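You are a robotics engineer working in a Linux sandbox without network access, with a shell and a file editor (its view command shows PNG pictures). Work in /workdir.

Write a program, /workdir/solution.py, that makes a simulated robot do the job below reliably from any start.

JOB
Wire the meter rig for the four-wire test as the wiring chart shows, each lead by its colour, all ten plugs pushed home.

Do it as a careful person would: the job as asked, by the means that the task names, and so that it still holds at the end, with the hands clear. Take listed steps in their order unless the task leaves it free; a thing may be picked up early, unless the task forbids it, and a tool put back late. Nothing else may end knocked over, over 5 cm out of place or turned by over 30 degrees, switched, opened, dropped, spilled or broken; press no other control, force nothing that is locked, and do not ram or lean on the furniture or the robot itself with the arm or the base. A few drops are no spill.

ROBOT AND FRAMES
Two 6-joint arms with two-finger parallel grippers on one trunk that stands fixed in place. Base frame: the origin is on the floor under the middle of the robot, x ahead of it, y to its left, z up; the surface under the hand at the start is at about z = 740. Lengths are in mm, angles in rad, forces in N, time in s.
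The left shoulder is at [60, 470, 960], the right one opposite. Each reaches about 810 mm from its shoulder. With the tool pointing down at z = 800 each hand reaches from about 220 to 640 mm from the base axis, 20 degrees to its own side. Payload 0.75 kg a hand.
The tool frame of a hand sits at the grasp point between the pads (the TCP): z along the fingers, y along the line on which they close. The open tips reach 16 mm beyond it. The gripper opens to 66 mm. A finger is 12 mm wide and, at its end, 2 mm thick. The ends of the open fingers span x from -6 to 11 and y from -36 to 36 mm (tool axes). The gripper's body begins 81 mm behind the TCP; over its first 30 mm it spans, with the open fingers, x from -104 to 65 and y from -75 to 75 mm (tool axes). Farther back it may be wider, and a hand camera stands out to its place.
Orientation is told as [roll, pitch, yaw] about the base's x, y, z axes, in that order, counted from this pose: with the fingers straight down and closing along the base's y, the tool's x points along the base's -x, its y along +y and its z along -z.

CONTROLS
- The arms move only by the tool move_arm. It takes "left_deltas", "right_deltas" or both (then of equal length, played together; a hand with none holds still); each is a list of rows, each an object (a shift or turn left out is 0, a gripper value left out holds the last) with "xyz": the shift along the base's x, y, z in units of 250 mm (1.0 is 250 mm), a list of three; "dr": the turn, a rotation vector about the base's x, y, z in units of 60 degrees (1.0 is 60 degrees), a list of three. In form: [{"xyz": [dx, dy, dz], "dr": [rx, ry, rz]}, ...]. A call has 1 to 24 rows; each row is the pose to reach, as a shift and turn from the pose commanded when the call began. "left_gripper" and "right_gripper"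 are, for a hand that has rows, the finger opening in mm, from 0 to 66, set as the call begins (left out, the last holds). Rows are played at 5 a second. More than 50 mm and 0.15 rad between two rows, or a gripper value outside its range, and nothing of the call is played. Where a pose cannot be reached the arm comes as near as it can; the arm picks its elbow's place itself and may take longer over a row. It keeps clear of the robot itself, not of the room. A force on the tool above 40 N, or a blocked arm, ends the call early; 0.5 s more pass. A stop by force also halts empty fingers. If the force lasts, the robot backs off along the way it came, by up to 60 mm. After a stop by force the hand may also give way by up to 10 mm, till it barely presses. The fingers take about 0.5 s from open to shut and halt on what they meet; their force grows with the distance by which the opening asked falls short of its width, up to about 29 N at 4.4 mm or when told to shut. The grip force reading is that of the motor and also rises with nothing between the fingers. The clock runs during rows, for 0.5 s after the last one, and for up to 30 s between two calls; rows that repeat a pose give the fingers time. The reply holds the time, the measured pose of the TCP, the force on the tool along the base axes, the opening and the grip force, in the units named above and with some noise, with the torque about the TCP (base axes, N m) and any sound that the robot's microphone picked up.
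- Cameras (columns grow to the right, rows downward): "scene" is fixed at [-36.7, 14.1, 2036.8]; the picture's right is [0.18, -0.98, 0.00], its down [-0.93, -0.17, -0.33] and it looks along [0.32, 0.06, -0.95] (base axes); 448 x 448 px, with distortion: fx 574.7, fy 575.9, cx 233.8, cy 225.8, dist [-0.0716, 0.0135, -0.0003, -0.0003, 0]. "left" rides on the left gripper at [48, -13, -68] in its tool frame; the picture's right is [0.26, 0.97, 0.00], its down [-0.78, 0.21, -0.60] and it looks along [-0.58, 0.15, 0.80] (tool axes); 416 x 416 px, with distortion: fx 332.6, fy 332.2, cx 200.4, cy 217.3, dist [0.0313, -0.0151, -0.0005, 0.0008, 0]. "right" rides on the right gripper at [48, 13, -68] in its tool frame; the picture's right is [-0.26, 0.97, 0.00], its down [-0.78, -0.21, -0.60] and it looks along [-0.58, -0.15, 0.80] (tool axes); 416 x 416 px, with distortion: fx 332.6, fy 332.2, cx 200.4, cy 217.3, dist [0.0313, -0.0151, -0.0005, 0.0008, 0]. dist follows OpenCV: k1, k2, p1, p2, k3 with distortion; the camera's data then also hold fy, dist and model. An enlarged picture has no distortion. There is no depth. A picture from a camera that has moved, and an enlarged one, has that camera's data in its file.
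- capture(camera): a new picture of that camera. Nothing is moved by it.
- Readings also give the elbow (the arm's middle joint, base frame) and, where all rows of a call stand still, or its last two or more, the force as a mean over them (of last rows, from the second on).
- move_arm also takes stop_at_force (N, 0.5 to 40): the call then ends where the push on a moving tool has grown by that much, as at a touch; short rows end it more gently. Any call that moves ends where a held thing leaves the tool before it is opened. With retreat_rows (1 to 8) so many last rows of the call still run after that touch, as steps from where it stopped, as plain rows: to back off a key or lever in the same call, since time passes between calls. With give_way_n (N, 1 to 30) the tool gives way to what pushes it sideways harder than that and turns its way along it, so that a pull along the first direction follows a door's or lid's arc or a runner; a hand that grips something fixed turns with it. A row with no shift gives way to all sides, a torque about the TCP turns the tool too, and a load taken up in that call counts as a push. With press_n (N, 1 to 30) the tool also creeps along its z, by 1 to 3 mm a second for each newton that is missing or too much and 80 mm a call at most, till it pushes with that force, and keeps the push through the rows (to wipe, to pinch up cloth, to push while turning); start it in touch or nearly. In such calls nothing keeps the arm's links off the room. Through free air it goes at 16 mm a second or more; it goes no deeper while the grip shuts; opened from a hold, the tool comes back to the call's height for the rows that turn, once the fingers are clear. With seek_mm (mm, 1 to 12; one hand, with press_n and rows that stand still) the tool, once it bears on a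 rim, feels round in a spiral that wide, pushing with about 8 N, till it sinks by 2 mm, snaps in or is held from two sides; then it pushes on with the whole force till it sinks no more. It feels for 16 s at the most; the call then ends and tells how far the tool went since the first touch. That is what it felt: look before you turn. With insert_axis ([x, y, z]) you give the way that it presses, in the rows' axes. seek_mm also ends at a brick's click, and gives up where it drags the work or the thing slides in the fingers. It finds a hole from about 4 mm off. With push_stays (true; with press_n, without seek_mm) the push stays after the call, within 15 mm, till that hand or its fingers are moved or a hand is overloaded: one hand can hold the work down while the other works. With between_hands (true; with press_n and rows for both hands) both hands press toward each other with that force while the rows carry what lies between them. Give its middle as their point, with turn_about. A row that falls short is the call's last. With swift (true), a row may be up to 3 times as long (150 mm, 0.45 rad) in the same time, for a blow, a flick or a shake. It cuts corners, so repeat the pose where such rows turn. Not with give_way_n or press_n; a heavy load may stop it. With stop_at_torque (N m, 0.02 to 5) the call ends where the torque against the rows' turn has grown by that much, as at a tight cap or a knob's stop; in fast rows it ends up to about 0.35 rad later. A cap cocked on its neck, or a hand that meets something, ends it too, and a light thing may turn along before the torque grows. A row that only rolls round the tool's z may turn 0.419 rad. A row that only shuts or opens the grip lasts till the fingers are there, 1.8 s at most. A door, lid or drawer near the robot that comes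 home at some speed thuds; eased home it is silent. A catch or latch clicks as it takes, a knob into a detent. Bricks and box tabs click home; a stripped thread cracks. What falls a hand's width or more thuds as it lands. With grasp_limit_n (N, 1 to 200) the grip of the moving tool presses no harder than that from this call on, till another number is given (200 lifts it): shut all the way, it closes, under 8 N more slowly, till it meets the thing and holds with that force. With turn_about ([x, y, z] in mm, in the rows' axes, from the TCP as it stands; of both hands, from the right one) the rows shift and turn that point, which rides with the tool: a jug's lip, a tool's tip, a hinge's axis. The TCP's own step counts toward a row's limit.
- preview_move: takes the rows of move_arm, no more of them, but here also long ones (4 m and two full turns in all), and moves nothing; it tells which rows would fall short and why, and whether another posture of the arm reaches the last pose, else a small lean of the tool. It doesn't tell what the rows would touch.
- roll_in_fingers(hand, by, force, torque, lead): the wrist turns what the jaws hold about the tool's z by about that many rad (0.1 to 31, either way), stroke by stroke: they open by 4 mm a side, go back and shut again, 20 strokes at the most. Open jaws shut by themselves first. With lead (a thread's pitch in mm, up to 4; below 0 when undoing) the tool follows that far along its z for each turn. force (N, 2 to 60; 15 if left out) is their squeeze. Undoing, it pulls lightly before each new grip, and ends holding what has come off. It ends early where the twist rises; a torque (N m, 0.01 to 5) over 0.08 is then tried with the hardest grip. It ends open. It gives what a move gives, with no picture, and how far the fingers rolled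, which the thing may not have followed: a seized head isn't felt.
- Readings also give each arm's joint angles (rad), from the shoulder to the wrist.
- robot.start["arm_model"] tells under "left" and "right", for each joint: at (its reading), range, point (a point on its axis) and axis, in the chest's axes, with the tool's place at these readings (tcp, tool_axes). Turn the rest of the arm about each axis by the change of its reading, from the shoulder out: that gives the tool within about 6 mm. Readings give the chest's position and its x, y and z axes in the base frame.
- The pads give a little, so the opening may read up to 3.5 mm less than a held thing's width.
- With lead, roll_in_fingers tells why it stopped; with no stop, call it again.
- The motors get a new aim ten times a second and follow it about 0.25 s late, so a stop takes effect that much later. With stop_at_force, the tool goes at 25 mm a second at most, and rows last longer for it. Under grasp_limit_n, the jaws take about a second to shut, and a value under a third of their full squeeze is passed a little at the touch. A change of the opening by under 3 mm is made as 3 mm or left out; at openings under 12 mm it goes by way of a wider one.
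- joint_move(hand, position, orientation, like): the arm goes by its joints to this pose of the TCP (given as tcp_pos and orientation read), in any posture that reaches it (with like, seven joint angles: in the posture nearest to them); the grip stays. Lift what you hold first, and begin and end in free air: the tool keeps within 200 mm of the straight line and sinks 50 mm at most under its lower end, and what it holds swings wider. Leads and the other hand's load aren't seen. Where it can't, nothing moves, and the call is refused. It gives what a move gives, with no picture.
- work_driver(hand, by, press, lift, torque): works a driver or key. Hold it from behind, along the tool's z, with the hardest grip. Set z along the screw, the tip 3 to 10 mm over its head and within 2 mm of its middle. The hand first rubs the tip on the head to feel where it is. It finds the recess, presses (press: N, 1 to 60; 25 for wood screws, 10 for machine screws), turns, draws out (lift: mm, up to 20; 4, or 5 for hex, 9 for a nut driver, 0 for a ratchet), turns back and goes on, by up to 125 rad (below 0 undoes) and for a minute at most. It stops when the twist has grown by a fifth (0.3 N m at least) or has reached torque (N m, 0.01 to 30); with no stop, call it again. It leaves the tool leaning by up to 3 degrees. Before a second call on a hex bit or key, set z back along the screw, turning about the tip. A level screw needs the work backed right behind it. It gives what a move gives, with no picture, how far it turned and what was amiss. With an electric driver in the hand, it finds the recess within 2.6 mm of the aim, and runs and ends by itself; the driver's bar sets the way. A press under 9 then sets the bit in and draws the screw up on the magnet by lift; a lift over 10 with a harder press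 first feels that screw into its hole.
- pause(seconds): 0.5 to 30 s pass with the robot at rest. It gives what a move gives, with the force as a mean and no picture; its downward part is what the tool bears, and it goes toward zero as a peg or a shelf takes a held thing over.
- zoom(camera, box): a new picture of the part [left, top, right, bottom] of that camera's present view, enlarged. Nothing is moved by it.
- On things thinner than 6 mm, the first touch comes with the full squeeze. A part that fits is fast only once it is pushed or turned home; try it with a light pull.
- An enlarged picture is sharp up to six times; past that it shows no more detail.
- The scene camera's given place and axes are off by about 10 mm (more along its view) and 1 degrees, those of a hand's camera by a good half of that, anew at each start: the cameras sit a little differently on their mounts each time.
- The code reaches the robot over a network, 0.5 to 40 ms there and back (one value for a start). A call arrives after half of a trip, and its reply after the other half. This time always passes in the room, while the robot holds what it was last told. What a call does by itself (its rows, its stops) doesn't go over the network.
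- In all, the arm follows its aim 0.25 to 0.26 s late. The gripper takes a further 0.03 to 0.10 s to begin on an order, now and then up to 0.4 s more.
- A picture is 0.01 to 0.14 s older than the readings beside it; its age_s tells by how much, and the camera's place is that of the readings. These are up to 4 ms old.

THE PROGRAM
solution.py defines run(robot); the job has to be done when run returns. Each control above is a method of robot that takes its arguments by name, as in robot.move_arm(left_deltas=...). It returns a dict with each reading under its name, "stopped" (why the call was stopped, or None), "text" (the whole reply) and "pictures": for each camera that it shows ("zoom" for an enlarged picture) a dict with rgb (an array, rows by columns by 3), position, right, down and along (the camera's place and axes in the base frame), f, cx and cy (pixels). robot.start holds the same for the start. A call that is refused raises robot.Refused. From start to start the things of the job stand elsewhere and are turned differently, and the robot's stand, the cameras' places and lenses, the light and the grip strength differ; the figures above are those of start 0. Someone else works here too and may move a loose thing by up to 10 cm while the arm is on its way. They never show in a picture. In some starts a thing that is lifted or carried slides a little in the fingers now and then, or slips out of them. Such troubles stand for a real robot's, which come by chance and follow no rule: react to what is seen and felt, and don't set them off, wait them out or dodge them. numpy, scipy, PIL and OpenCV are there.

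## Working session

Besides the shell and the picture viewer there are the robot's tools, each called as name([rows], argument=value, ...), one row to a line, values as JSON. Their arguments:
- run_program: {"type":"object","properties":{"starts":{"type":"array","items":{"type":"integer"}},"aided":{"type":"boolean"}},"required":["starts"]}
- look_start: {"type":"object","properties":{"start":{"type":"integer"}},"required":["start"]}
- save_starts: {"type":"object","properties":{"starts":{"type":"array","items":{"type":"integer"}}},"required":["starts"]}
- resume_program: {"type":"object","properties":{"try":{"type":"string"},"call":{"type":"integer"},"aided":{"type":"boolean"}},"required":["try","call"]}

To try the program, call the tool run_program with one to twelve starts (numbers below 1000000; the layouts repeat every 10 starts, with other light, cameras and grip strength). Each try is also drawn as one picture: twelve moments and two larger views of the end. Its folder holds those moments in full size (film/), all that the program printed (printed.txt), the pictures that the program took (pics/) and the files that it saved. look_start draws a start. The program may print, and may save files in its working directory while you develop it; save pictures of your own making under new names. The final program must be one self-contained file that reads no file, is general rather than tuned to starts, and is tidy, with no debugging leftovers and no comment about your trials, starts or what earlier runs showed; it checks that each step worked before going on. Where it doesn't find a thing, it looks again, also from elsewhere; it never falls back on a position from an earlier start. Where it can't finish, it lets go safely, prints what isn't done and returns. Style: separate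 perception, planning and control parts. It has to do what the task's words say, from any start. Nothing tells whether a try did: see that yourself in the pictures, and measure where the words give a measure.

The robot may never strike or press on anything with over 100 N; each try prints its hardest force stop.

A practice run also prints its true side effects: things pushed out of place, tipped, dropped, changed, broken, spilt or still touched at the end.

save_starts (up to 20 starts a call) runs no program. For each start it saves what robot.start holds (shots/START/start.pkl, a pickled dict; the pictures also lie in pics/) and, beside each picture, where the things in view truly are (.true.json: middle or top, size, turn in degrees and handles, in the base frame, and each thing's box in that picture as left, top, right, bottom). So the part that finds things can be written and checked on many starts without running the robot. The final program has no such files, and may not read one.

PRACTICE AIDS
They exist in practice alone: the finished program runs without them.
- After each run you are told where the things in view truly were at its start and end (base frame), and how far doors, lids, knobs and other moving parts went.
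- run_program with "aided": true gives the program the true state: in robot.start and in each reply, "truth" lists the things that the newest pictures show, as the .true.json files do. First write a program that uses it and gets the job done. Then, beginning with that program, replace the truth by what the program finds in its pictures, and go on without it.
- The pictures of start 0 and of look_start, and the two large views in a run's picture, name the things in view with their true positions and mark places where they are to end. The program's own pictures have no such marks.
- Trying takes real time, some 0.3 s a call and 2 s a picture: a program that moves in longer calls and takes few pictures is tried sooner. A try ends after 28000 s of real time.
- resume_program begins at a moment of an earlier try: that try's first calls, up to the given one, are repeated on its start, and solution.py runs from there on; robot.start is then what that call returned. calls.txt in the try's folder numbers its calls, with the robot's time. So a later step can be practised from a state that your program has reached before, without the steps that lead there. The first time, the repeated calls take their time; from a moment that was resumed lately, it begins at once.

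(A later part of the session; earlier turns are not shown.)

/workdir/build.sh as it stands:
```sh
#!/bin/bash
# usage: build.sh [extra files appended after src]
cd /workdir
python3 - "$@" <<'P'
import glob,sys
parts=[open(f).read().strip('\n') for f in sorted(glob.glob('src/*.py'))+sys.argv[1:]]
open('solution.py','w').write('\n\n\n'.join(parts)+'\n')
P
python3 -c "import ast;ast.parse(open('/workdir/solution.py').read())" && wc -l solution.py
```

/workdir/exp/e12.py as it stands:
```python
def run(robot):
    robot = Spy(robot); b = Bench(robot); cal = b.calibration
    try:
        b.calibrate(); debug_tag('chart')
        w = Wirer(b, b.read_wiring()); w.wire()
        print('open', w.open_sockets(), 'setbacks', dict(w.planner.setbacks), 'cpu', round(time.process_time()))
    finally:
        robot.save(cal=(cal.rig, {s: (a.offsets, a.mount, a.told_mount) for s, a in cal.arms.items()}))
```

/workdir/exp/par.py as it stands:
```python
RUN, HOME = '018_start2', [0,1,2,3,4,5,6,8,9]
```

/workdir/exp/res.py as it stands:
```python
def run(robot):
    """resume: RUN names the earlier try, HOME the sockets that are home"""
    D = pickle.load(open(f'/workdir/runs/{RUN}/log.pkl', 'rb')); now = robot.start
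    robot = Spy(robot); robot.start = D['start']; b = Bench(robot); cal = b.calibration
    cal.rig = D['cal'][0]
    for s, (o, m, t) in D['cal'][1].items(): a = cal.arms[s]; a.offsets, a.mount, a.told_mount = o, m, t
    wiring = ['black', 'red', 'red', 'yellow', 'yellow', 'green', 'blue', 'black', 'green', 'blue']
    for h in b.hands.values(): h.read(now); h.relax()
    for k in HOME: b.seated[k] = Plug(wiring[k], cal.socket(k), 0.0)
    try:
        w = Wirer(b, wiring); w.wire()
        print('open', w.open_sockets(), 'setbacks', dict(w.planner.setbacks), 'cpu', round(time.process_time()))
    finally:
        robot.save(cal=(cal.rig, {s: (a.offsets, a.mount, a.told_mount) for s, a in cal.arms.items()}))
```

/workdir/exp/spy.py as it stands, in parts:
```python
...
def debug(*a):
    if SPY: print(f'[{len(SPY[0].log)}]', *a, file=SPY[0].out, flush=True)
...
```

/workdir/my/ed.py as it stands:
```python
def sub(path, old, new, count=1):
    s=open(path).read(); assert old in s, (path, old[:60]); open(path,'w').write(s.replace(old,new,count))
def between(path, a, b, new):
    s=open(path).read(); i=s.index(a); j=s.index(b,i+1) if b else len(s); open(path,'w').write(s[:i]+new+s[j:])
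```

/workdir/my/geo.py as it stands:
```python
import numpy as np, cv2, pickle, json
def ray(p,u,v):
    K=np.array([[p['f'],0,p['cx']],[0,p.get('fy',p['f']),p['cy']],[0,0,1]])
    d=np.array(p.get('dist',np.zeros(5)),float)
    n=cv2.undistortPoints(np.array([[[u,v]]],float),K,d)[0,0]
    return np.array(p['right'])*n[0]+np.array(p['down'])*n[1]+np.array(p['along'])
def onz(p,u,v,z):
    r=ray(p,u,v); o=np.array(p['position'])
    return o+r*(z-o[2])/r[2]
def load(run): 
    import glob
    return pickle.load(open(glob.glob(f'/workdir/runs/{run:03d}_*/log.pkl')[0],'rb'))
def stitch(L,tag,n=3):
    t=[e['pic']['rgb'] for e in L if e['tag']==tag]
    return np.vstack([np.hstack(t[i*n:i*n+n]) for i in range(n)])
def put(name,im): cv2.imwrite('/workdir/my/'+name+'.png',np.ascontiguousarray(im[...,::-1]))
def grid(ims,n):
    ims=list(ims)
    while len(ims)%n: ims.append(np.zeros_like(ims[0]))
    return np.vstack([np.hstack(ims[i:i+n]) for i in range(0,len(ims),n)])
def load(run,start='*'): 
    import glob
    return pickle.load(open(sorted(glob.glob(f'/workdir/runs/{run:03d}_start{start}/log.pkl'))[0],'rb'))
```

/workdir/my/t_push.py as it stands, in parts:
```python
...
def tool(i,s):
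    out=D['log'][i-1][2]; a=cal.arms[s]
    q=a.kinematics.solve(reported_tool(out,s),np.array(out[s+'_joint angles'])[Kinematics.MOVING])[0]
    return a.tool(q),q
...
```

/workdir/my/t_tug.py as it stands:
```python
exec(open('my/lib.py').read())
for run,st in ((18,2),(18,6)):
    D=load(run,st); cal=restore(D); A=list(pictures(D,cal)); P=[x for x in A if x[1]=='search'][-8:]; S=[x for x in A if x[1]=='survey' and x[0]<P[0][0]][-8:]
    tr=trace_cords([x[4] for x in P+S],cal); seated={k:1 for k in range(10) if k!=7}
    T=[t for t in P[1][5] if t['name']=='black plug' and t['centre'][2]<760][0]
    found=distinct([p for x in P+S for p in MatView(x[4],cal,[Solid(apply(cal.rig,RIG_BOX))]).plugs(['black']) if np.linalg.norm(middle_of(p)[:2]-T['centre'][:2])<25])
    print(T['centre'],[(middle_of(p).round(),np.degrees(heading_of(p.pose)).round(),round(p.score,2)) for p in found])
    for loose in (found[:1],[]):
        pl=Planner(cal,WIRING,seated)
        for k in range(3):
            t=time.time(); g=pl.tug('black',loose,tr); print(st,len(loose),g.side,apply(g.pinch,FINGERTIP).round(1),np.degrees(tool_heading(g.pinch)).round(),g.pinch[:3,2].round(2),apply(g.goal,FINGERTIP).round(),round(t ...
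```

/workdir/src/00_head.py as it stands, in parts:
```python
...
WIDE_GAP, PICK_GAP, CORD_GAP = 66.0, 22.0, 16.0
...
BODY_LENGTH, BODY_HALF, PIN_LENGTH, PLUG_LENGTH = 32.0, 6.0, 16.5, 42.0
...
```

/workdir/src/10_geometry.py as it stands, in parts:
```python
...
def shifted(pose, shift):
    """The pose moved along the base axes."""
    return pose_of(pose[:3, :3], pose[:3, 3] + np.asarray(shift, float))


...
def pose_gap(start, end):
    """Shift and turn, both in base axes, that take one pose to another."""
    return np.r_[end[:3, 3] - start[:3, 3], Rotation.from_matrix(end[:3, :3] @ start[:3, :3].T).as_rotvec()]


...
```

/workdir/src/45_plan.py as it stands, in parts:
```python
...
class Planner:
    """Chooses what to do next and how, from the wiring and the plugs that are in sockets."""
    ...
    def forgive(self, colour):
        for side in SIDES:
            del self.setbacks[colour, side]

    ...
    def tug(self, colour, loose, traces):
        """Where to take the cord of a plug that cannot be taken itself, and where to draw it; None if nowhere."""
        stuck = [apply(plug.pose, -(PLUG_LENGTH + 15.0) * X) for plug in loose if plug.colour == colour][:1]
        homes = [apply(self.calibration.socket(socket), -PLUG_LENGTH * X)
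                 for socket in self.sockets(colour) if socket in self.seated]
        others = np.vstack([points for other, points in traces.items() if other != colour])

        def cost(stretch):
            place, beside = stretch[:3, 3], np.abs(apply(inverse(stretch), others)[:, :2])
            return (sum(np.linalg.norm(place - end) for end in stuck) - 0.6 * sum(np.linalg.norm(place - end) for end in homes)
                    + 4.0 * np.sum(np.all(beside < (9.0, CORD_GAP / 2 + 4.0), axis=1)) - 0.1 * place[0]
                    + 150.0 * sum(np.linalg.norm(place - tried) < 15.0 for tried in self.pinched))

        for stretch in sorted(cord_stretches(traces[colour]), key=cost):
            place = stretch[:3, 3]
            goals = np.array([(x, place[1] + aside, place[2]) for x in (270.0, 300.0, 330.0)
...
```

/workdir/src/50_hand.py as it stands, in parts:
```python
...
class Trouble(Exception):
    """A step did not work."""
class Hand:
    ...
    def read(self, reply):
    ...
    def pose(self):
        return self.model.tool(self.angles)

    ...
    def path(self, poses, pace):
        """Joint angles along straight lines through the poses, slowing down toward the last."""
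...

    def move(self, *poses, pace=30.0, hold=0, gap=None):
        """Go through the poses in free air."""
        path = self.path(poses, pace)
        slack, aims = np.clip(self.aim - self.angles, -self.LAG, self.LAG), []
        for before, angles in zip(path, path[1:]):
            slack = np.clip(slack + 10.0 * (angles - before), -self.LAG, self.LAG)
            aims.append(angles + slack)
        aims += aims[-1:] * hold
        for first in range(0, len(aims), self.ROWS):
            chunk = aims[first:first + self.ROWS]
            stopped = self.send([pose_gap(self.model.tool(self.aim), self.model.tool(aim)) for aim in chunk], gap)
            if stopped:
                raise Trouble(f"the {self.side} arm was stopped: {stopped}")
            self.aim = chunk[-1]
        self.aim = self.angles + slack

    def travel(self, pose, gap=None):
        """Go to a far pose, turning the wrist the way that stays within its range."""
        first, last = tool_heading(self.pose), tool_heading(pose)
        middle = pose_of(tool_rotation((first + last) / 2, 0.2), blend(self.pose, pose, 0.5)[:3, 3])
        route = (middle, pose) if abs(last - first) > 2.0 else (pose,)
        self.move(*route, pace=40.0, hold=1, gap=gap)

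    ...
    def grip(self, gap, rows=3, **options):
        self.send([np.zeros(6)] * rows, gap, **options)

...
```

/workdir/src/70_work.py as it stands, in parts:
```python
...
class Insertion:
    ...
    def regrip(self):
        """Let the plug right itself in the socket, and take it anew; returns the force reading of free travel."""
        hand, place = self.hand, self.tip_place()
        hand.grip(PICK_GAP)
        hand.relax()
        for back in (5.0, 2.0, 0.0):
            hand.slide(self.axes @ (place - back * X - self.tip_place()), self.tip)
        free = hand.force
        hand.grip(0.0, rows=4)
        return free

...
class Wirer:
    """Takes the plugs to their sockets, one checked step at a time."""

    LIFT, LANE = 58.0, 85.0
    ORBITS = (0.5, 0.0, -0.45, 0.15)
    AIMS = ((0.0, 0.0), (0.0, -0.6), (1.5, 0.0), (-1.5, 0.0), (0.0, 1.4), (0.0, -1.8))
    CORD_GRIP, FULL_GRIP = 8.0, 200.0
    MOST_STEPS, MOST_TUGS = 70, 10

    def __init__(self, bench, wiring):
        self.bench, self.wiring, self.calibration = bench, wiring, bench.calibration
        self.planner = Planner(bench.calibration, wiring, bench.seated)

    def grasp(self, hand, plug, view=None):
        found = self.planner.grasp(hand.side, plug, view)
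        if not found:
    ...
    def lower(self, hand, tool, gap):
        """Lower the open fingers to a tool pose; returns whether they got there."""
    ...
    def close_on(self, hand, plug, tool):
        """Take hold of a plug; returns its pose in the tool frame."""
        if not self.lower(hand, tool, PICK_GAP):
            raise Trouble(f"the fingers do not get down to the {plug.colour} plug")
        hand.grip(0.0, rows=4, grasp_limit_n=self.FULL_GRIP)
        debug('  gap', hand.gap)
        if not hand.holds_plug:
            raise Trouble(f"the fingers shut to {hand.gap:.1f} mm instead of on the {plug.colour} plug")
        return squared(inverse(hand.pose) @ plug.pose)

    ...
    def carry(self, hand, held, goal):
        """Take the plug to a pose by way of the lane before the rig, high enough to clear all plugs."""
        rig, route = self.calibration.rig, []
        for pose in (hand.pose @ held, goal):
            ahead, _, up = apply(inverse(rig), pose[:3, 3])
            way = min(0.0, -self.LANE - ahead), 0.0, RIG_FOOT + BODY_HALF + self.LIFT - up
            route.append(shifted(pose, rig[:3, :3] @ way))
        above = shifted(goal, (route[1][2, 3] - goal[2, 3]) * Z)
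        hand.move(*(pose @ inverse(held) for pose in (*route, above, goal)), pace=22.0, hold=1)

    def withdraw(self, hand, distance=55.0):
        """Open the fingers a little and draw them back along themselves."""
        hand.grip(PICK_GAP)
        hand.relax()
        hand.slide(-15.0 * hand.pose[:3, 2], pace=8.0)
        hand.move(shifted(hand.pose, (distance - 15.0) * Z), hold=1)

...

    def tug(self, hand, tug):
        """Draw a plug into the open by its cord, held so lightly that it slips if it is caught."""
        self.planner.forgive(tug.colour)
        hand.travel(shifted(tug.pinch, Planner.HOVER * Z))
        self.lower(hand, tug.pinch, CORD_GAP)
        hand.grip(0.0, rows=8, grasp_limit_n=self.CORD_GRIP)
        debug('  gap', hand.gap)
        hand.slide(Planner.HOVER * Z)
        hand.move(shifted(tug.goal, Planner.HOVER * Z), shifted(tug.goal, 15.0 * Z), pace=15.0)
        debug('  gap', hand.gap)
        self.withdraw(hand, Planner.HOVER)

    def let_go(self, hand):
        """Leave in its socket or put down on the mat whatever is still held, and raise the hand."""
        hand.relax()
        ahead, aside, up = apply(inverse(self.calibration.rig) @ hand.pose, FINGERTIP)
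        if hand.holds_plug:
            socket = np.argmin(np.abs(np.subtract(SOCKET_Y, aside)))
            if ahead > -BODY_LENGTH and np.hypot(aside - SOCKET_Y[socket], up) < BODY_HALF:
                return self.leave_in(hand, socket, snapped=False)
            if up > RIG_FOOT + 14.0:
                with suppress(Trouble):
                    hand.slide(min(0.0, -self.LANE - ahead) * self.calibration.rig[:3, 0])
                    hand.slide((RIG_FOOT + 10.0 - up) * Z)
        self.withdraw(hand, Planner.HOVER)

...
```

View /workdir/my/show.png

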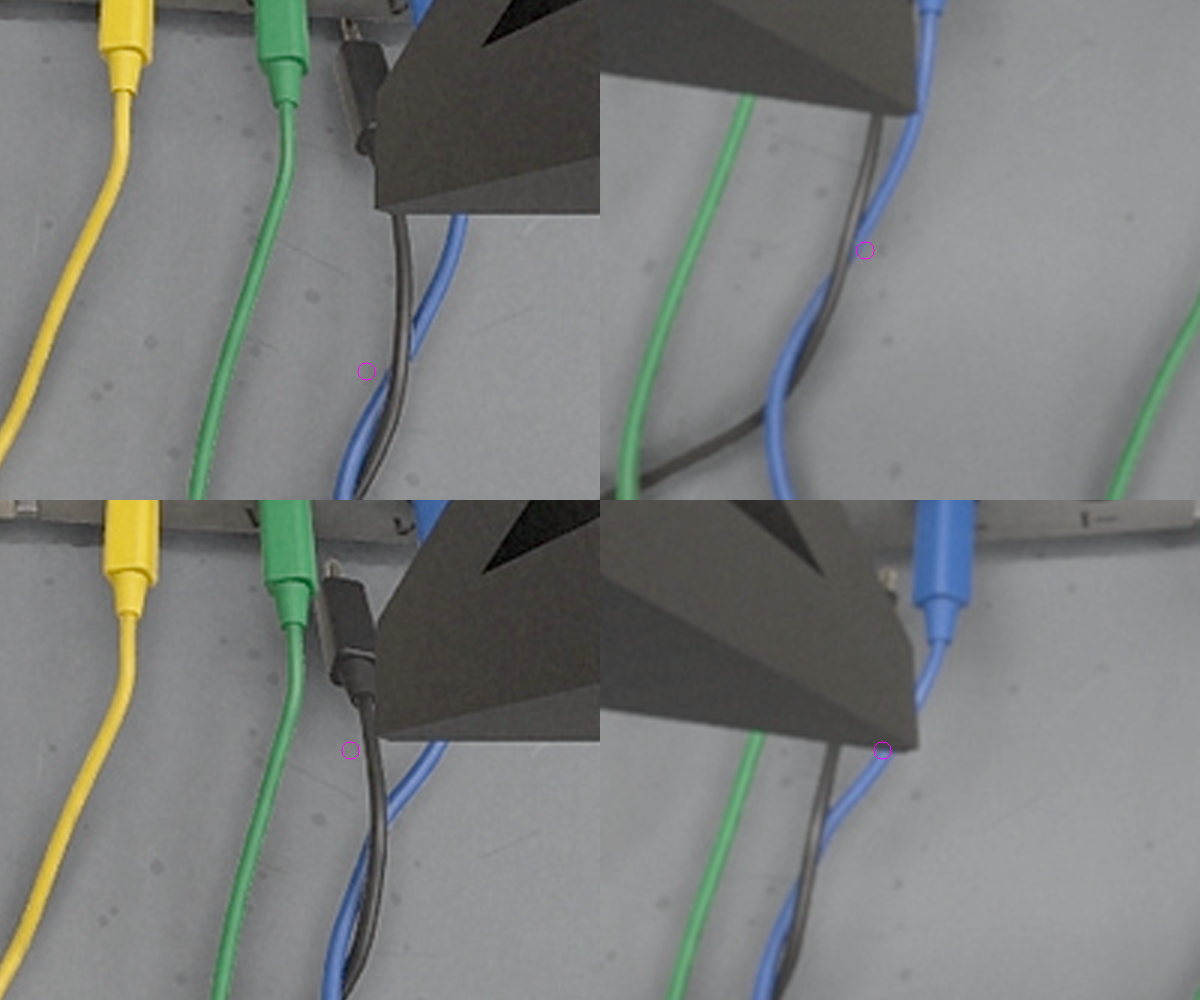

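```bash
cd /workdir && python3 - <<'P'
exec(open('my/ed.py').read())
sub('src/45_plan.py', '''        others = np.vstack([points for other, points in traces.items() if other != colour])
''', '''        others = np.vstack([points for other, points in traces.items() if other != colour])
        near_rig = self.calibration.rig[0, 3] - PLUG_LENGTH - 75.0
''')
sub('src/45_plan.py', '''                    + 4.0 * np.sum(np.all(beside < (9.0, CORD_GAP / 2 + 4.0), axis=1)) - 0.1 * place[0]
''', '''                    + 10.0 * np.sum(np.all(beside < (11.0, CORD_GAP / 2 + 6.0), axis=1)) + 2.5 * max(0.0, place[0] - near_rig)
''')
sub('src/50_hand.py', '''    def move(self, *poses, pace=30.0, hold=0, gap=None):
        """Go through the poses in free air."""
''', '''    def move(self, *poses, pace=30.0, hold=0, gap=None, most_drag=None):
        """Go through the poses in free air; with most_drag, by short stretches and only while nothing holds the hand back."""
''')
sub('src/50_hand.py', '''        for first in range(0, len(aims), self.ROWS):
            chunk = aims[first:first + self.ROWS]
''', '''        rows = 2 if most_drag else self.ROWS
        for first in range(0, len(aims), rows):
            chunk = aims[first:first + rows]
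''')
sub('src/50_hand.py', '''            self.aim = chunk[-1]
''', '''            self.aim = chunk[-1]
            most_drag and debug('   drag', pose_gap(self.pose, self.model.tool(path[min(first + rows, len(path) - 1)]))[:3].round(), self.force)
            if most_drag and np.linalg.norm(self.pose[:3, 3] - self.model.tool(path[:first + rows + 1][-1])[:3, 3]) > most_drag:
                raise Trouble(f"something holds the {self.side} hand back")
''')
sub('src/70_work.py', '''    CORD_GRIP, FULL_GRIP = 8.0, 200.0
''', '''    CORD_DRAG, PLUG_DRAG = 14.0, 40.0
''')
sub('src/70_work.py', 'hand.grip(0.0, rows=4, grasp_limit_n=self.FULL_GRIP)', 'hand.grip(0.0, rows=4)')
sub('src/70_work.py', '''(*route, above, goal)), pace=22.0, hold=1)''', '''(*route, above, goal)), pace=18.0, hold=1, most_drag=self.PLUG_DRAG)''')
between('src/70_work.py', '    def tug(self, hand, tug):', '    def let_go(self', '''    def tug(self, hand, tug):
        """Draw a plug into the open by its cord, as far as it comes with ease."""
        self.planner.forgive(tug.colour)
        hand.travel(shifted(tug.pinch, Planner.HOVER * Z))
        self.lower(hand, tug.pinch, CORD_GAP)
        hand.grip(0.0, rows=4)
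        debug('  gap', hand.gap)
        raised = shifted(hand.pose, (-20.0, 0.0, 50.0))
        hand.move(raised, shifted(tug.goal, 50.0 * Z), shifted(tug.goal, 15.0 * Z), pace=6.0, most_drag=self.CORD_DRAG)
        self.withdraw(hand, Planner.HOVER)

''')
P
cat my/ed.py; python3 my/t_tug.py; ./build.sh exp/spy.py exp/par.py exp/res.py
```

```text
def sub(path, old, new, count=1):
    s=open(path).read(); assert old in s, (path, old[:60]); open(path,'w').write(s.replace(old,new,count))
def between(path, a, b, new):
    s=open(path).read(); i=s.index(a); j=s.index(b,i+1) if b else len(s); open(path,'w').write(s[:i]+new+s[j:])
[492.0, -4.0, 750.0] []
2 0 left [364.8  59.4 740.5] -70.0 [ 0.  0. -1.] [300. 209. 740.] 0.0
2 0 left [376.2  28.6 740.5] -66.0 [ 0.  0. -1.] [300. 179. 740.] 0.0
2 0 left [359.8  77.5 740.5] -82.0 [ 0.  0. -1.] [300. 228. 740.] 0.0
2 0 left [364.8  59.4 740.5] -70.0 [ 0.  0. -1.] [300. 209. 740.] 0.0
2 0 left [376.2  28.6 740.5] -66.0 [ 0.  0. -1.] [300. 179. 740.] 0.0
2 0 left [359.8  77.5 740.5] -82.0 [ 0.  0. -1.] [300. 228. 740.] 0.0
[439.0, 153.0, 747.0] [(array([439., 148., 747.]), np.float64(90.0), np.float64(0.72))]
6 1 left [380.2  37.5 741.2] -12.0 [ 0.  0. -1.] [300.  38. 741.] 0.0
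6 1 left [386.2 140.9 741.3] 79.0 [ 0.  0. -1.] [300. 291. 741.] 0.0
6 1 left [433.5  95.  741.3] -89.0 [ 0.21  0.   -0.98] [300. -55. 741.] 0.2
6 0 left [380.2  37.5 741.2] -12.0 [ 0.  0. -1.] [300. 188. 741.] 0.0
6 0 left [386.2 140.9 741.3] 79.0 [ 0.  0. -1.] [300. 291. 741.] 0.0
6 0 left [393.2 182.2 741.3] 79.0 [ 0.  0. -1.] [330. 287. 741.] 0.0
2066 solution.py
```

resume_program(try="018_start2", call=1033, aided=true)

```text
start 2: the program ran to its end; ended at 1138 s after 189 calls; force stops 0; side effects: none; picture: runs/023_start2/film.png
truly, at the start (base frame, mm): black patch lead middle [312.0, 97.0, 743.0]; black plug middle [408.0, 177.0, 746.0], turned -62.0 degrees; black plug middle [436.0, 120.0, 746.0], turned -71.0 degrees; red patch lead middle [280.0, -133.0, 742.0]; red plug middle [377.0, -53.0, 746.0], turned -66.0 degrees; red plug middle [404.0, -112.0, 746.0], turned -66.0 degrees; yellow patch lead middle [362.0, -91.0, 747.0]; yellow plug middle [486.0, -104.0, 746.0], turned -113.0 degrees; yellow plug middle [461.0, -163.0, 746.0], turned -113.0 degrees; green patch lead middle [337.0, 279.0, 742.0]; green plug middle [451.0, 331.0, 746.0], turned -80.0 degrees; green plug middle [462.0, 268.0, 746.0], turned -80.0 degrees; blue patch lead middle [296.0, 20.0, 743.0]; blue plug middle [414.0, 56.0, 746.0], turned -87.0 degrees; blue plug middle [420.0, -7.0, 746.0], turned -90.0 degrees
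truly, at the end (base frame, mm): black patch lead middle [427.0, 105.0, 756.0]; black plug middle [501.0, 265.0, 774.0], turned -89.0 degrees; black plug middle [502.0, -59.0, 774.0], turned -90.0 degrees; red patch lead middle [399.0, 197.0, 759.0]; red plug middle [502.0, 225.0, 774.0], turned -83.0 degrees; red plug middle [502.0, 163.0, 774.0], turned -90.0 degrees; yellow patch lead middle [404.0, 114.0, 767.0]; yellow plug middle [502.0, 123.0, 774.0], turned 91.0 degrees; yellow plug middle [502.0, 61.0, 774.0], turned -90.0 degrees; green patch lead middle [389.0, -34.0, 758.0]; green plug middle [502.0, 21.0, 774.0], turned -90.0 degrees; green plug middle [502.0, -121.0, 774.0], turned -90.0 degrees; blue patch lead middle [431.0, -89.0, 776.0]; blue plug middle [502.0, -19.0, 774.0], turned -89.0 degrees; blue plug middle [502.0, -161.0, 774.0], turned -90.0 degrees; red thumb nut middle [300.0, -560.0, 747.0], turned -90.0 degrees
open [] setbacks {} cpu 19
```

```bash
cd /workdir && cut -c1-120 runs/023_start2/dbg.txt | grep -v -E 'enter|push |seated' | head -90
```

```text
[8] loose
[26] loose bla(480,-2,-2;0.64)
[33] STEP tug black left [366.  56.] [301. 191.]
[39]   down [-0.    0.04 -0.97] [ 3.5 -6.6  9.3]
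[40]   gap 1.7
[41]    drag [-1. -2.  5.] [ 10.  -13.3  -7.2]
[42]    drag [-0. -2.  5.] [ 10.9 -13.9  -7.3]
[43]    drag [-2. -3.  6.] [ 10.6 -13.2  -7.5]
[44]    drag [-2. -3.  6.] [ 10.1 -12.9  -7.4]
[45]    drag [-1. -2.  6.] [ 11.9 -16.1  -5.8]
[46]    drag [-1. -1.  4.] [  9.3 -14.   -5.2]
[47]    drag [ 0. -1.  3.] [  9.8 -13.6  -6.2]
[48]    drag [-0. -1.  2.] [ 10.  -13.1  -6. ]
[49]    drag [ 0. -0.  1.] [  9.  -12.5  -5.8]
[50]    drag [-0.  0.  1.] [ 10.  -12.9  -5.1]
[51]    drag [-0. -0. -0.] [  8.6 -11.5  -5.2]
[52]    drag [-1. -0. -1.] [  7.9 -10.4  -5.2]
[53]    drag [-1. -1. -2.] [  8.8 -10.   -5.3]
[54]    drag [-1. -0. -2.] [  8.2 -10.   -5.7]
[55]    drag [-1. -1. -2.] [ 7.7 -9.8 -6. ]
[56]    drag [-1. -0. -3.] [ 8.2 -9.9 -4.5]
[57]    drag [ 0.  0. -4.] [ 0.9 -1.6  5.9]
[58]    drag [ 0. -0. -4.] [ 1.1 -1.3  4.3]
[59]    drag [ 0. -1. -3.] [ 0.5 -0.9  4.3]
[60]    drag [-0. -1. -2.] [ 1.2 -2.1  5.2]
[72] loose bla(358,60,-64;0.79)
[72] STEP take_step black [358.  60.] (None, 'left', 'right', ())
[76]   lying 442 0.8 0.84 [0.48 0.55 1.05 0.61 0.37 1.15]
[76]   grasp [15.  0.] -19.0 False [367.83  46.39 747.53   0.2    0.33 -62.86]
[81]   down [ 0.09 -0.78  0.23] [ 2.1 -1.9  3.9]
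[82]   gap 10.9
[84]   held (120, 0.73, array([-0.73,  0.22, -0.41, -0.01, -1.05,  0.37])) 10.9
[84]   lay [385.    12.   746.52   0.     0.     0.  ]
[85]    drag [ 0. -1. -2.] [-6.6  8.3  0.9]
[86]    drag [-1. -0. -3.] [-7.9 11.1  0.8]
[87]    drag [-1.  1. -2.] [-8.2 11.8  0.4]
[88]    drag [-2.  0. -3.] [-7.1 13.8  2.3]
[89]    drag [-3.  0. -3.] [-7.3 14.4  2. ]
[90]    drag [-3.  1. -3.] [-7.7 16.2  2.2]
[91]    drag [-3.  0. -5.] [ 1.2 -1.2  4.4]
[92]    drag [-3. -1. -3.] [-3.5  6.2  3.6]
[106] loose bla(367,9,-48;0.80)
[106] STEP take_step black [367.   9.] (7, 'right', 'right', ())
[116]   lying 435 0.79 0.88 [ 0.73  0.98 -1.26  6.23 -1.26  1.92]
[116]   grasp [15. 12.] -13.0 False [381.66  -2.87 746.85  -0.57  -1.28 -48.16]
[121]   down [ 0.09  0.61 -0.34] [-0.3 -0.6  6.4]
[122]   gap 10.9
[124]   held (116, 0.75, array([-2.07, -0.08,  0.78,  0.83,  0.9 ,  0.64])) 10.9
[125]    drag [-1. -0. -2.] [ 8.7 18.7 -3.9]
[126]    drag [-1.  0. -4.] [ 8.  16.9 -6.3]
[127]    drag [-2.  1. -5.] [ 9.3 13.6 -5.7]
[128]    drag [-3. -1. -6.] [ 9.6 12.2 -5.6]
[129]    drag [-1. -1. -8.] [-10.1  -8.4   1.7]
[130]    drag [ 0. -1. -8.] [-10.6  -9.1   1.5]
[131]    drag [-1. -2. -9.] [1.9 2.3 4.5]
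[132]    drag [-1. -2. -8.] [-0.4 -0.7  3.5]
[133]   held (136, 0.85, array([ 0.01, -0.25, -0.09,  0.73,  0.21,  0.15])) 10.9
[161]   pushed N 14.1 [-25.4 -14.7  -1.2] 29.4 snap bend 1.31 sways 2 None
```

```bash
cd /workdir && python3 - <<'P'
exec(open('my/ed.py').read())
sub('src/50_hand.py', '''            most_drag and debug('   drag', pose_gap(self.pose, self.model.tool(path[min(first + rows, len(path) - 1)]))[:3].round(), self.force)
            if most_drag and np.linalg.norm(self.pose[:3, 3] - self.model.tool(path[:first + rows + 1][-1])[:3, 3]) > most_drag:
''', '''            drag = np.linalg.norm(pose_gap(self.pose, self.model.tool(path[:first + rows + 1][-1]))[:3])
            debug_if(most_drag and drag > 12, '   drag', drag.round(), self.pose[:3, 3].round(), self.force)
            if most_drag and drag > most_drag:
''')
open('exp/spy.py','a').write('''def debug_if(c, *a):
    if c: debug(*a)
''')
P
grep -n "debug" my/lib.py; ./build.sh exp/spy.py exp/e12.py
```

```text
26:def debug(*a):
28:def debug_tag(t): pass
29:def debug_set(*a): pass
38:def debug_truth(*a): return ''
2060 solution.py
```

run_program(starts=[7,0,1,3], aided=true)

```text
start 7: the program ran to its end; ended at 808 s after 963 calls; force stops 0; side effects: none; picture: runs/024_start7/film.png
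truly, at the start (base frame, mm): black patch lead middle [323.0, 111.0, 743.0]; black plug middle [418.0, 192.0, 746.0], turned -61.0 degrees; black plug middle [446.0, 135.0, 746.0], turned -66.0 degrees; red patch lead middle [354.0, -72.0, 742.0]; red plug middle [479.0, -58.0, 746.0], turned -98.0 degrees; red plug middle [470.0, -121.0, 746.0], turned -98.0 degrees; yellow patch lead middle [399.0, -298.0, 742.0]; yellow plug middle [492.0, -214.0, 746.0], turned -63.0 degrees; yellow plug middle [521.0, -271.0, 746.0], turned -63.0 degrees; green patch lead middle [302.0, 313.0, 742.0]; green plug middle [427.0, 322.0, 746.0], turned -101.0 degrees; green plug middle [415.0, 259.0, 746.0], turned -101.0 degrees; blue patch lead middle [307.0, 33.0, 743.0]; blue plug middle [423.0, 53.0, 746.0], turned -100.0 degrees; blue plug middle [432.0, -13.0, 746.0], turned -96.0 degrees
truly, at the end (base frame, mm): black patch lead middle [429.0, 98.0, 762.0]; black plug middle [502.0, -59.0, 774.0], turned -91.0 degrees; black plug middle [502.0, 265.0, 774.0], turned -89.0 degrees; red patch lead middle [383.0, 190.0, 754.0]; red plug middle [502.0, 225.0, 774.0], turned -90.0 degrees; red plug middle [502.0, 163.0, 774.0], turned -90.0 degrees; yellow patch lead middle [383.0, 94.0, 757.0]; yellow plug middle [502.0, 123.0, 774.0], turned -90.0 degrees; yellow plug middle [502.0, 62.0, 774.0], turned -91.0 degrees; green patch lead middle [430.0, 9.0, 758.0]; green plug middle [502.0, 21.0, 774.0], turned -90.0 degrees; green plug middle [502.0, -121.0, 774.0], turned -90.0 degrees; blue patch lead middle [419.0, -34.0, 760.0]; blue plug middle [502.0, -19.0, 774.0], turned -90.0 degrees; blue plug middle [502.0, -161.0, 774.0], turned -91.0 degrees; steel bridge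 middle [355.0, -485.0, 745.0], turned -86.0 degrees
open [] setbacks {} cpu 52

start 0: the program ran to its end; ended at 1122 s after 1272 calls; force stops 3, the hardest at 40 N; side effects: none; picture: runs/024_start0/film.png
truly, at the start (base frame, mm): black patch lead middle [307.0, 218.0, 744.0]; black plug middle [428.0, 198.0, 746.0], turned -111.0 degrees; black plug middle [406.0, 139.0, 746.0], turned -116.0 degrees; red patch lead middle [290.0, -97.0, 743.0]; red plug middle [404.0, -46.0, 746.0], turned -79.0 degrees; red plug middle [415.0, -107.0, 746.0], turned -84.0 degrees; yellow patch lead middle [353.0, -165.0, 742.0]; yellow plug middle [478.0, -171.0, 746.0], turned -108.0 degrees; yellow plug middle [459.0, -232.0, 746.0], turned -108.0 degrees; green patch lead middle [310.0, 281.0, 742.0]; green plug middle [416.0, 347.0, 746.0], turned -72.0 degrees; green plug middle [435.0, 286.0, 746.0], turned -77.0 degrees; blue patch lead middle [309.0, 12.0, 742.0]; blue plug middle [409.0, 88.0, 746.0], turned -67.0 degrees; blue plug middle [433.0, 29.0, 746.0], turned -67.0 degrees
truly, at the end (base frame, mm): black patch lead middle [449.0, 103.0, 770.0]; black plug middle [502.0, 265.0, 774.0], turned 91.0 degrees; black plug middle [502.0, -58.0, 774.0], turned 89.0 degrees; red patch lead middle [383.0, 196.0, 755.0]; red plug middle [502.0, 225.0, 774.0], turned -90.0 degrees; red plug middle [502.0, 163.0, 774.0], turned -90.0 degrees; yellow patch lead middle [387.0, 99.0, 759.0]; yellow plug middle [501.0, 61.0, 774.0], turned -89.0 degrees; yellow plug middle [502.0, 123.0, 774.0], turned -90.0 degrees; green patch lead middle [386.0, -44.0, 757.0]; green plug middle [502.0, 21.0, 774.0], turned -90.0 degrees; green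 plug middle [502.0, -121.0, 774.0], turned -90.0 degrees; blue patch lead middle [385.0, -88.0, 756.0]; blue plug middle [502.0, -19.0, 774.0], turned -89.0 degrees; blue plug middle [502.0, -161.0, 774.0], turned -90.0 degrees
open [] setbacks {} cpu 71

start 1: the program ran to its end; ended at 1744 s after 1784 calls; force stops 1, the hardest at 47 N; side effects: none; picture: runs/024_start1/film.png
truly, at the start (base frame, mm): black patch lead middle [334.0, 277.0, 742.0]; black plug middle [459.0, 277.0, 746.0], turned -105.0 degrees; black plug middle [443.0, 215.0, 746.0], turned -105.0 degrees; red patch lead middle [301.0, 11.0, 744.0]; red plug middle [430.0, -5.0, 746.0], turned -110.0 degrees; red plug middle [399.0, -61.0, 746.0], turned -112.0 degrees; yellow patch lead middle [334.0, -150.0, 742.0]; yellow plug middle [459.0, -162.0, 746.0], turned -110.0 degrees; yellow plug middle [436.0, -222.0, 746.0], turned -110.0 degrees; green patch lead middle [359.0, 362.0, 742.0]; green plug middle [479.0, 400.0, 746.0], turned -87.0 degrees; green plug middle [482.0, 336.0, 746.0], turned -87.0 degrees; blue patch lead middle [295.0, 38.0, 744.0]; blue plug middle [381.0, 127.0, 746.0], turned -57.0 degrees; blue plug middle [415.0, 76.0, 746.0], turned -61.0 degrees; steel bridge middle [355.0, -435.0, 745.0], turned -86.0 degrees
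truly, at the end (base frame, mm): black patch lead middle [436.0, 151.0, 768.0]; black plug middle [502.0, -9.0, 774.0], turned -91.0 degrees; black plug middle [502.0, 315.0, 774.0], turned -62.0 degrees; red patch lead middle [438.0, 166.0, 767.0]; red plug middle [502.0, 275.0, 774.0], turned -89.0 degrees; red plug middle [501.0, 213.0, 774.0], turned -90.0 degrees; yellow patch lead middle [409.0, 134.0, 757.0]; yellow plug middle [502.0, 173.0, 774.0], turned -90.0 degrees; yellow plug middle [502.0, 111.0, 774.0], turned -90.0 degrees; green patch lead middle [421.0, 47.0, 762.0]; green plug middle [502.0, 71.0, 774.0], turned -90.0 degrees; green plug middle [502.0, -71.0, 774.0], turned -90.0 degrees; blue patch lead middle [415.0, -48.0, 776.0]; blue plug middle [502.0, -111.0, 774.0], turned 89.0 degrees; blue plug middle [502.0, 31.0, 774.0], turned -90.0 degrees; steel bridge middle [355.0, -435.0, 745.0], turned -86.0 degrees
open [] setbacks {} cpu 141

start 3: the program ran to its end; ended at 902 s after 1015 calls; force stops 0; side effects: none; picture: runs/024_start3/film.png
truly, at the start (base frame, mm): black patch lead middle [357.0, 236.0, 742.0]; black plug middle [477.0, 199.0, 746.0], turned -122.0 degrees; black plug middle [443.0, 145.0, 746.0], turned -122.0 degrees; red patch lead middle [311.0, -39.0, 743.0]; red plug middle [435.0, -48.0, 746.0], turned -106.0 degrees; red plug middle [417.0, -110.0, 746.0], turned -109.0 degrees; yellow patch lead middle [287.0, -130.0, 742.0]; yellow plug middle [409.0, -158.0, 746.0], turned -118.0 degrees; yellow plug middle [379.0, -215.0, 746.0], turned -118.0 degrees; green patch lead middle [432.0, 350.0, 742.0]; green plug middle [552.0, 388.0, 746.0], turned -87.0 degrees; green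 plug middle [555.0, 325.0, 746.0], turned -87.0 degrees; blue patch lead middle [311.0, 8.0, 744.0]; blue plug middle [412.0, 65.0, 746.0], turned -81.0 degrees; blue plug middle [445.0, 9.0, 746.0], turned -79.0 degrees
truly, at the end (base frame, mm): black patch lead middle [427.0, 103.0, 760.0]; black plug middle [502.0, 265.0, 774.0], turned -90.0 degrees; black plug middle [502.0, -59.0, 774.0], turned -90.0 degrees; red patch lead middle [385.0, 187.0, 753.0]; red plug middle [502.0, 225.0, 774.0], turned -90.0 degrees; red plug middle [502.0, 163.0, 774.0], turned -90.0 degrees; yellow patch lead middle [387.0, 95.0, 761.0]; yellow plug middle [502.0, 61.0, 774.0], turned -91.0 degrees; yellow plug middle [502.0, 123.0, 774.0], turned -90.0 degrees; green patch lead middle [386.0, -45.0, 758.0]; green plug middle [502.0, 21.0, 774.0], turned -91.0 degrees; green plug middle [502.0, -121.0, 774.0], turned -90.0 degrees; blue patch lead middle [386.0, -87.0, 755.0]; blue plug middle [502.0, -19.0, 774.0], turned -90.0 degrees; blue plug middle [502.0, -161.0, 774.0], turned -90.0 degrees; steel bridge middle [355.0, -485.0, 745.0], turned -86.0 degrees
open [] setbacks {} cpu 58
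```

```bash
cd /workdir; sed -i 's/^def debug_tag(t): pass/def debug_tag(t): pass\ndef debug_if(*a): pass/' my/lib.py; for s in 7 0 3; do echo == $s; grep -E 'STEP|TROUBLE|STOP|pushed|chart|rim|drag' runs/024_start$s/dbg.txt | cut -c1-130; done
```

```text
== 7
[118] chart [(('black', 'red', 'red', 'yellow', 'yellow', 'green', 'blue', 'black', 'green', 'blue'), 79)]
[127] STEP take_step black [415. 186.] (None, 'left', 'left', {'red', 'green', 'blue'})
[160] STEP take_step red [471. -63.] (1, 'left', 'left', ())
[177]    drag 13.0 [411. -24. 831.] [  9.  -16.2  -5.4]
[178]    drag 14.0 [410.  12. 833.] [  7.5 -14.8  -6.3]
[179]    drag 15.0 [409.  45. 833.] [  8.2 -12.7  -5.9]
[180]    drag 16.0 [410.  80. 835.] [  8.1 -11.7  -5.1]
[181]    drag 17.0 [409. 116. 836.] [ 5.8 -7.8 -7.9]
[182]    drag 19.0 [410. 149. 837.] [ 8.4 -9.9 -4.2]
[183]    drag 20.0 [411. 183. 838.] [ 7.6 -8.8 -5.2]
[184]    drag 22.0 [409. 217. 840.] [ 7.8 -9.5 -5.3]
[185]    drag 19.0 [435. 219. 837.] [-6.5  5.   3. ]
[186]    drag 20.0 [447. 218. 823.] [ 0.8 -0.7  4.6]
[187]    drag 20.0 [447. 218. 808.] [ 0.6 -1.2  3.7]
[188]    drag 20.0 [447. 218. 808.] [-0.3 -0.9  4.2]
[211]   pushed N 7.6 [-15.5  -0.9   3. ] 15.8 snap bend 1.84 sways 1 None
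[225] STEP take_step red [435. -83.] (2, 'left', 'left', ())
[244]    drag 12.0 [405. 124. 829.] [ 7.4 -9.  -6.8]
[245]    drag 13.0 [404. 158. 830.] [ 7.2 -8.6 -6.6]
[246]    drag 12.0 [430. 159. 829.] [-6.1  7.9  1.7]
[283]   pushed N 10.4 [-18.   -1.9  -2.6] 18.3 snap bend 1.63 sways 1 None
[297] STEP take_step blue [426. -17.] (9, 'right', 'right', ())
[344]   pushed N 11.5 [-20.6  -5.6  -1. ] 21.4 snap bend 1.45 sways 0 None
[358] STEP take_step blue [426.  48.] (6, 'right', 'right', ())
[410]   pushed N 11.1 [-18.1  -4.   -1.1] 18.6 snap bend 1.34 sways 0 None
[424] STEP take_step green [412. 255.] (None, 'left', 'right', ())
[463] STEP take_step green [390. -74.] (8, 'right', 'right', ())
[511]   pushed N 15.7 [-25.2  -9.5   0. ] 26.9 snap bend 1.43 sways 0 None
[525] STEP take_step green [380. 238.] (5, 'left', 'left', ())
[569]   rim
[600]   pushed N 18.9 [-29.4  10.4   3.8] 31.4 snap bend 1.23 sways 1 None
[614] STEP take_step black [381. 110.] (7, 'right', 'right', ())
[634]    drag 14.0 [415. -63. 833.] [-5.8 -9.3  1.8]
[635]    drag 14.0 [440. -63. 833.] [ -6.5 -10.4   3. ]
[636]    drag 14.0 [439. -62. 807.] [0.6 0.9 4. ]
[637]    drag 13.0 [439. -63. 802.] [-1.2  0.3  4.8]
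[664]   pushed N 2.4 [-10.1   2.9  -3.8] 11.2 snap bend 1.36 sways 0 None
[678] STEP take_step black [394.  64.] (0, 'left', 'left', ())
[699]    drag 13.0 [411. 245. 830.] [ 7.7 -6.4 -5.8]
[728]   pushed N 12.8 [-21.9   4.3   1.1] 22.3 snap bend 1.7 sways 0 None
[742] STEP take_step yellow [ 484. -221.] (None, 'right', 'left', ())
[783] STEP take_step yellow [347.  46.] (3, 'left', 'left', ())
[833]   pushed N 9.4 [-19.2   0.8   0.4] 19.2 snap bend 1.33 sways 1 None
[847] STEP take_step yellow [ 431. -181.] (None, 'right', 'left', ())
[885] STEP take_step yellow [308.  28.] (4, 'left', 'left', ())
[935]   pushed N 19.2 [-28.6  13.   -3.3] 31.6 snap bend 1.29 sways 0 None
== 0
[118] chart []
[120] chart [(('black', 'red', 'red', 'yellow', 'yellow', 'green', 'blue', 'black', 'green', 'blue'), 44)]
[129] STEP take_step black [398. 145.] (None, 'left', 'left', {'green', 'blue', 'red'})
[162] STEP take_step black [419. 202.] (None, 'left', 'left', {'green', 'blue', 'red'})
[195] STEP take_step red [398. -42.] (1, 'left', 'left', ())
[214]    drag 13.0 [399. 189. 833.] [ 9.3 -9.6 -4.2]
[215]    drag 13.0 [400. 225. 834.] [ 9.9 -8.4 -4.9]
[216]    drag 12.0 [425. 226. 831.] [-9.2  7.2  1. ]
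[217]    drag 12.0 [435. 228. 815.] [-5.8  4.4  4. ]
[218]    drag 13.0 [438. 226. 803.] [ 2.2 -0.8  5. ]
[219]    drag 13.0 [438. 226. 803.] [-0.2 -1.   4.5]
[245]   pushed N 11.4 [-20.8   5.    0.5] 21.4 snap bend 1.64 sways 0 None
[259] STEP take_step red [376. -67.] (2, 'left', 'left', ())
[311]   pushed N 12.6 [-21.5   7.5  -1.1] 22.8 snap bend 1.6 sways 0 None
[325] STEP take_step yellow [ 471. -166.] (None, 'right', 'right', {'green', 'blue', 'black'})
[358] STEP take_step blue [435.  35.] (9, 'right', 'right', ())
[379]    drag 13.0 [ 447. -156.  808.] [1.8 2.2 5. ]
[408]   pushed N 16.6 [-26.4 -12.   -0.1] 29.0 snap bend 1.49 sways 1 None
[422] STEP take_step blue [412.  82.] (6, 'left', 'right', ())
[454] TROUBLE the blue plug did not go into its socket
[466] STEP take_step blue [418. -40.] (6, 'right', 'right', ())
[516]   pushed N 9.8 [-21.6  -8.8   0.6] 23.3 snap bend 1.21 sways 3 None
[530] STEP take_step green [426. 289.] (None, 'left', 'right', ())
[571] STEP take_step green [413. -57.] (8, 'right', 'right', ())
[621]   pushed N 4.8 [-15.7  -0.8   2.3] 15.9 snap bend 1.4 sways 4 None
[635] STEP take_step green [351. 238.] (5, 'left', 'left', ())
[695]   pushed N 24.6 [-2.7  2.9  2.1] 4.5  bend 1.3 sways 9 STOP
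[715]   pushed N 25.2 [-33.   15.1   9.1] 37.4  bend 1.23 sways 7 None
[738]   pushed N 21.1 [-3.9  3.1  0.9] 5.1  bend 1.21 sways 7 STOP
[766] TROUBLE the green plug did not go into its socket
[778] STEP take_step black [377.   9.] (None, 'left', 'left', {'green'})
[811] STEP take_step green [420.  38.] (5, 'left', 'left', ())
[857]   pushed N 16.4 [-27.1  11.8   1.7] 29.6 thudsnap bend 1.25 sways 0 None
[871] STEP take_step black [335.  65.] (7, 'right', 'right', ())
[921]   pushed N 13.7 [-25.3  -9.9   0.3] 27.2 snap bend 1.37 sways 0 None
[935] STEP take_step black [340.  77.] (0, 'left', 'left', ())
[975]   rim
[1005]   pushed N 18.3 [-28.4   5.   -1.4] 28.9 thudsnap bend 1.66 sways 0 None
[1019] STEP take_step yellow [ 416. -220.] (None, 'right', 'left', ())
[1056] STEP take_step yellow [368.  48.] (3, 'left', 'left', ())
[1104]   pushed N 13.3 [-23.3   8.9  -1. ] 25.0 thudsnap bend 1.32 sways 0 None
[1118] STEP take_step yellow [ 342. -136.] (4, 'left', 'left', ())
[1138]    drag 13.0 [402.  68. 833.] [  6.7 -12.9  -6.6]
[1139]    drag 14.0 [428.  69. 834.] [-6.9 11.3  2.7]
[1140]    drag 13.0 [440.  70. 818.] [-2.7  2.7  4. ]
[1141]    drag 14.0 [440.  71. 804.] [-2.4  3.5  4.6]
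[1142]    drag 14.0 [441.  71. 804.] [-2.   2.7  4.3]
[1184]   pushed N 21.1 [-29.   19.7  10.9] 36.7 thud bend 1.39 sways 13 None
[1222]   pushed N 9.3 [ 1.3 -3.2  0.1] 3.5 thud bend 1.29 sways 12 STOP
[1244]   pushed N 8.2 [-13.1  -2.8  -5.3] 14.4 thudsnap bend 1.23 sways 1 None
== 3
[118] chart [(('black', 'red', 'red', 'yellow', 'yellow', 'green', 'blue', 'black', 'green', 'blue'), 94)]
[127] STEP take_step black [445. 147.] (None, 'left', 'left', {'red', 'blue'})
[159] STEP take_step red [436. -46.] (1, 'left', 'left', ())
[176]    drag 12.0 [412.  99. 832.] [  7.7 -12.1  -5.3]
[177]    drag 13.0 [411. 134. 832.] [ 5.9 -7.4 -6.5]
[178]    drag 14.0 [410. 169. 834.] [  6.6 -10.2  -5.5]
[179]    drag 15.0 [409. 205. 835.] [ 6.8 -8.3 -5.9]
[180]    drag 13.0 [420. 223. 832.] [-7.2  5.9  2.4]
[182]    drag 14.0 [448. 224. 809.] [-0.9 -0.5  4.3]
[183]    drag 14.0 [448. 223. 804.] [-0.2 -0.6  4.8]
[208]   pushed N 6.7 [-14.9   3.6   0.3] 15.3 snap bend 1.84 sways 0 None
[222] STEP take_step red [408. -76.] (2, 'left', 'left', ())
[239]    drag 14.0 [407.  49. 833.] [  7.6 -11.2  -6.6]
[240]    drag 14.0 [408.  86. 834.] [  8.5 -10.6  -8. ]
[241]    drag 14.0 [408. 122. 834.] [  7.2 -10.2  -6.6]
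[242]    drag 16.0 [409. 157. 835.] [  7.7 -10.3  -6.1]
[243]    drag 14.0 [434. 160. 834.] [-6.9  8.5  2.9]
[244]    drag 13.0 [447. 161. 819.] [-2.   1.7  4.1]
[245]    drag 14.0 [448. 160. 805.] [-1.3  0.7  4.4]
[246]    drag 14.0 [448. 160. 804.] [-1.6  1.3  3.8]
[262]   rim
[290]   pushed N 10.8 [-19.7  12.3  -1.1] 23.3 snap bend 1.63 sways 0 None
[304] STEP take_step yellow [ 412. -156.] (None, 'right', 'right', {'black', 'blue', 'green'})
[338] STEP take_step blue [432.  18.] (9, 'right', 'right', ())
[390]   pushed N 18.3 [-28.4 -14.9  -1.6] 32.1 snap bend 1.37 sways 4 None
[404] STEP take_step blue [421.  66.] (6, 'right', 'right', ())
[460]   pushed N 16.6 [-26.   -9.1   2.3] 27.6 snap bend 1.32 sways 5 None
[474] STEP take_step black [431. 108.] (None, 'left', 'right', ())
[509] STEP take_step black [416. -72.] (7, 'right', 'right', ())
[557]   pushed N 12.0 [-23.1  -6.7  -1.3] 24.1 snap bend 1.37 sways 0 None
[571] STEP take_step yellow [ 351. -202.] (None, 'right', 'left', ())
[607] STEP take_step yellow [380.  47.] (3, 'left', 'left', ())
[657]   pushed N 18.6 [-28.3   7.1   0. ] 29.2 snap bend 1.41 sways 2 None
[671] STEP take_step yellow [ 313. -119.] (4, 'left', 'left', ())
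[727]   pushed N 16.4 [-24.5  19.3  -0.7] 31.2 snap bend 1.36 sways 2 None
[741] STEP take_step green [554. 327.] (None, 'left', 'right', ())
[785] STEP take_step green [380. -73.] (8, 'right', 'right', ())
[836]   pushed N 12.8 [-23.8 -10.   -0.4] 25.8 snap bend 1.37 sways 3 None
[850] STEP take_step green [402. 233.] (5, 'left', 'left', ())
[904]   pushed N 15.2 [-26.    9.8   2.7] 27.9 snap bend 1.28 sways 1 None
[936] STEP take_step black [453. 179.] (0, 'left', 'left', ())
[987]   pushed N 13.1 [-22.5   7.2  -2. ] 23.7 snap bend 1.86 sways 0 None
```

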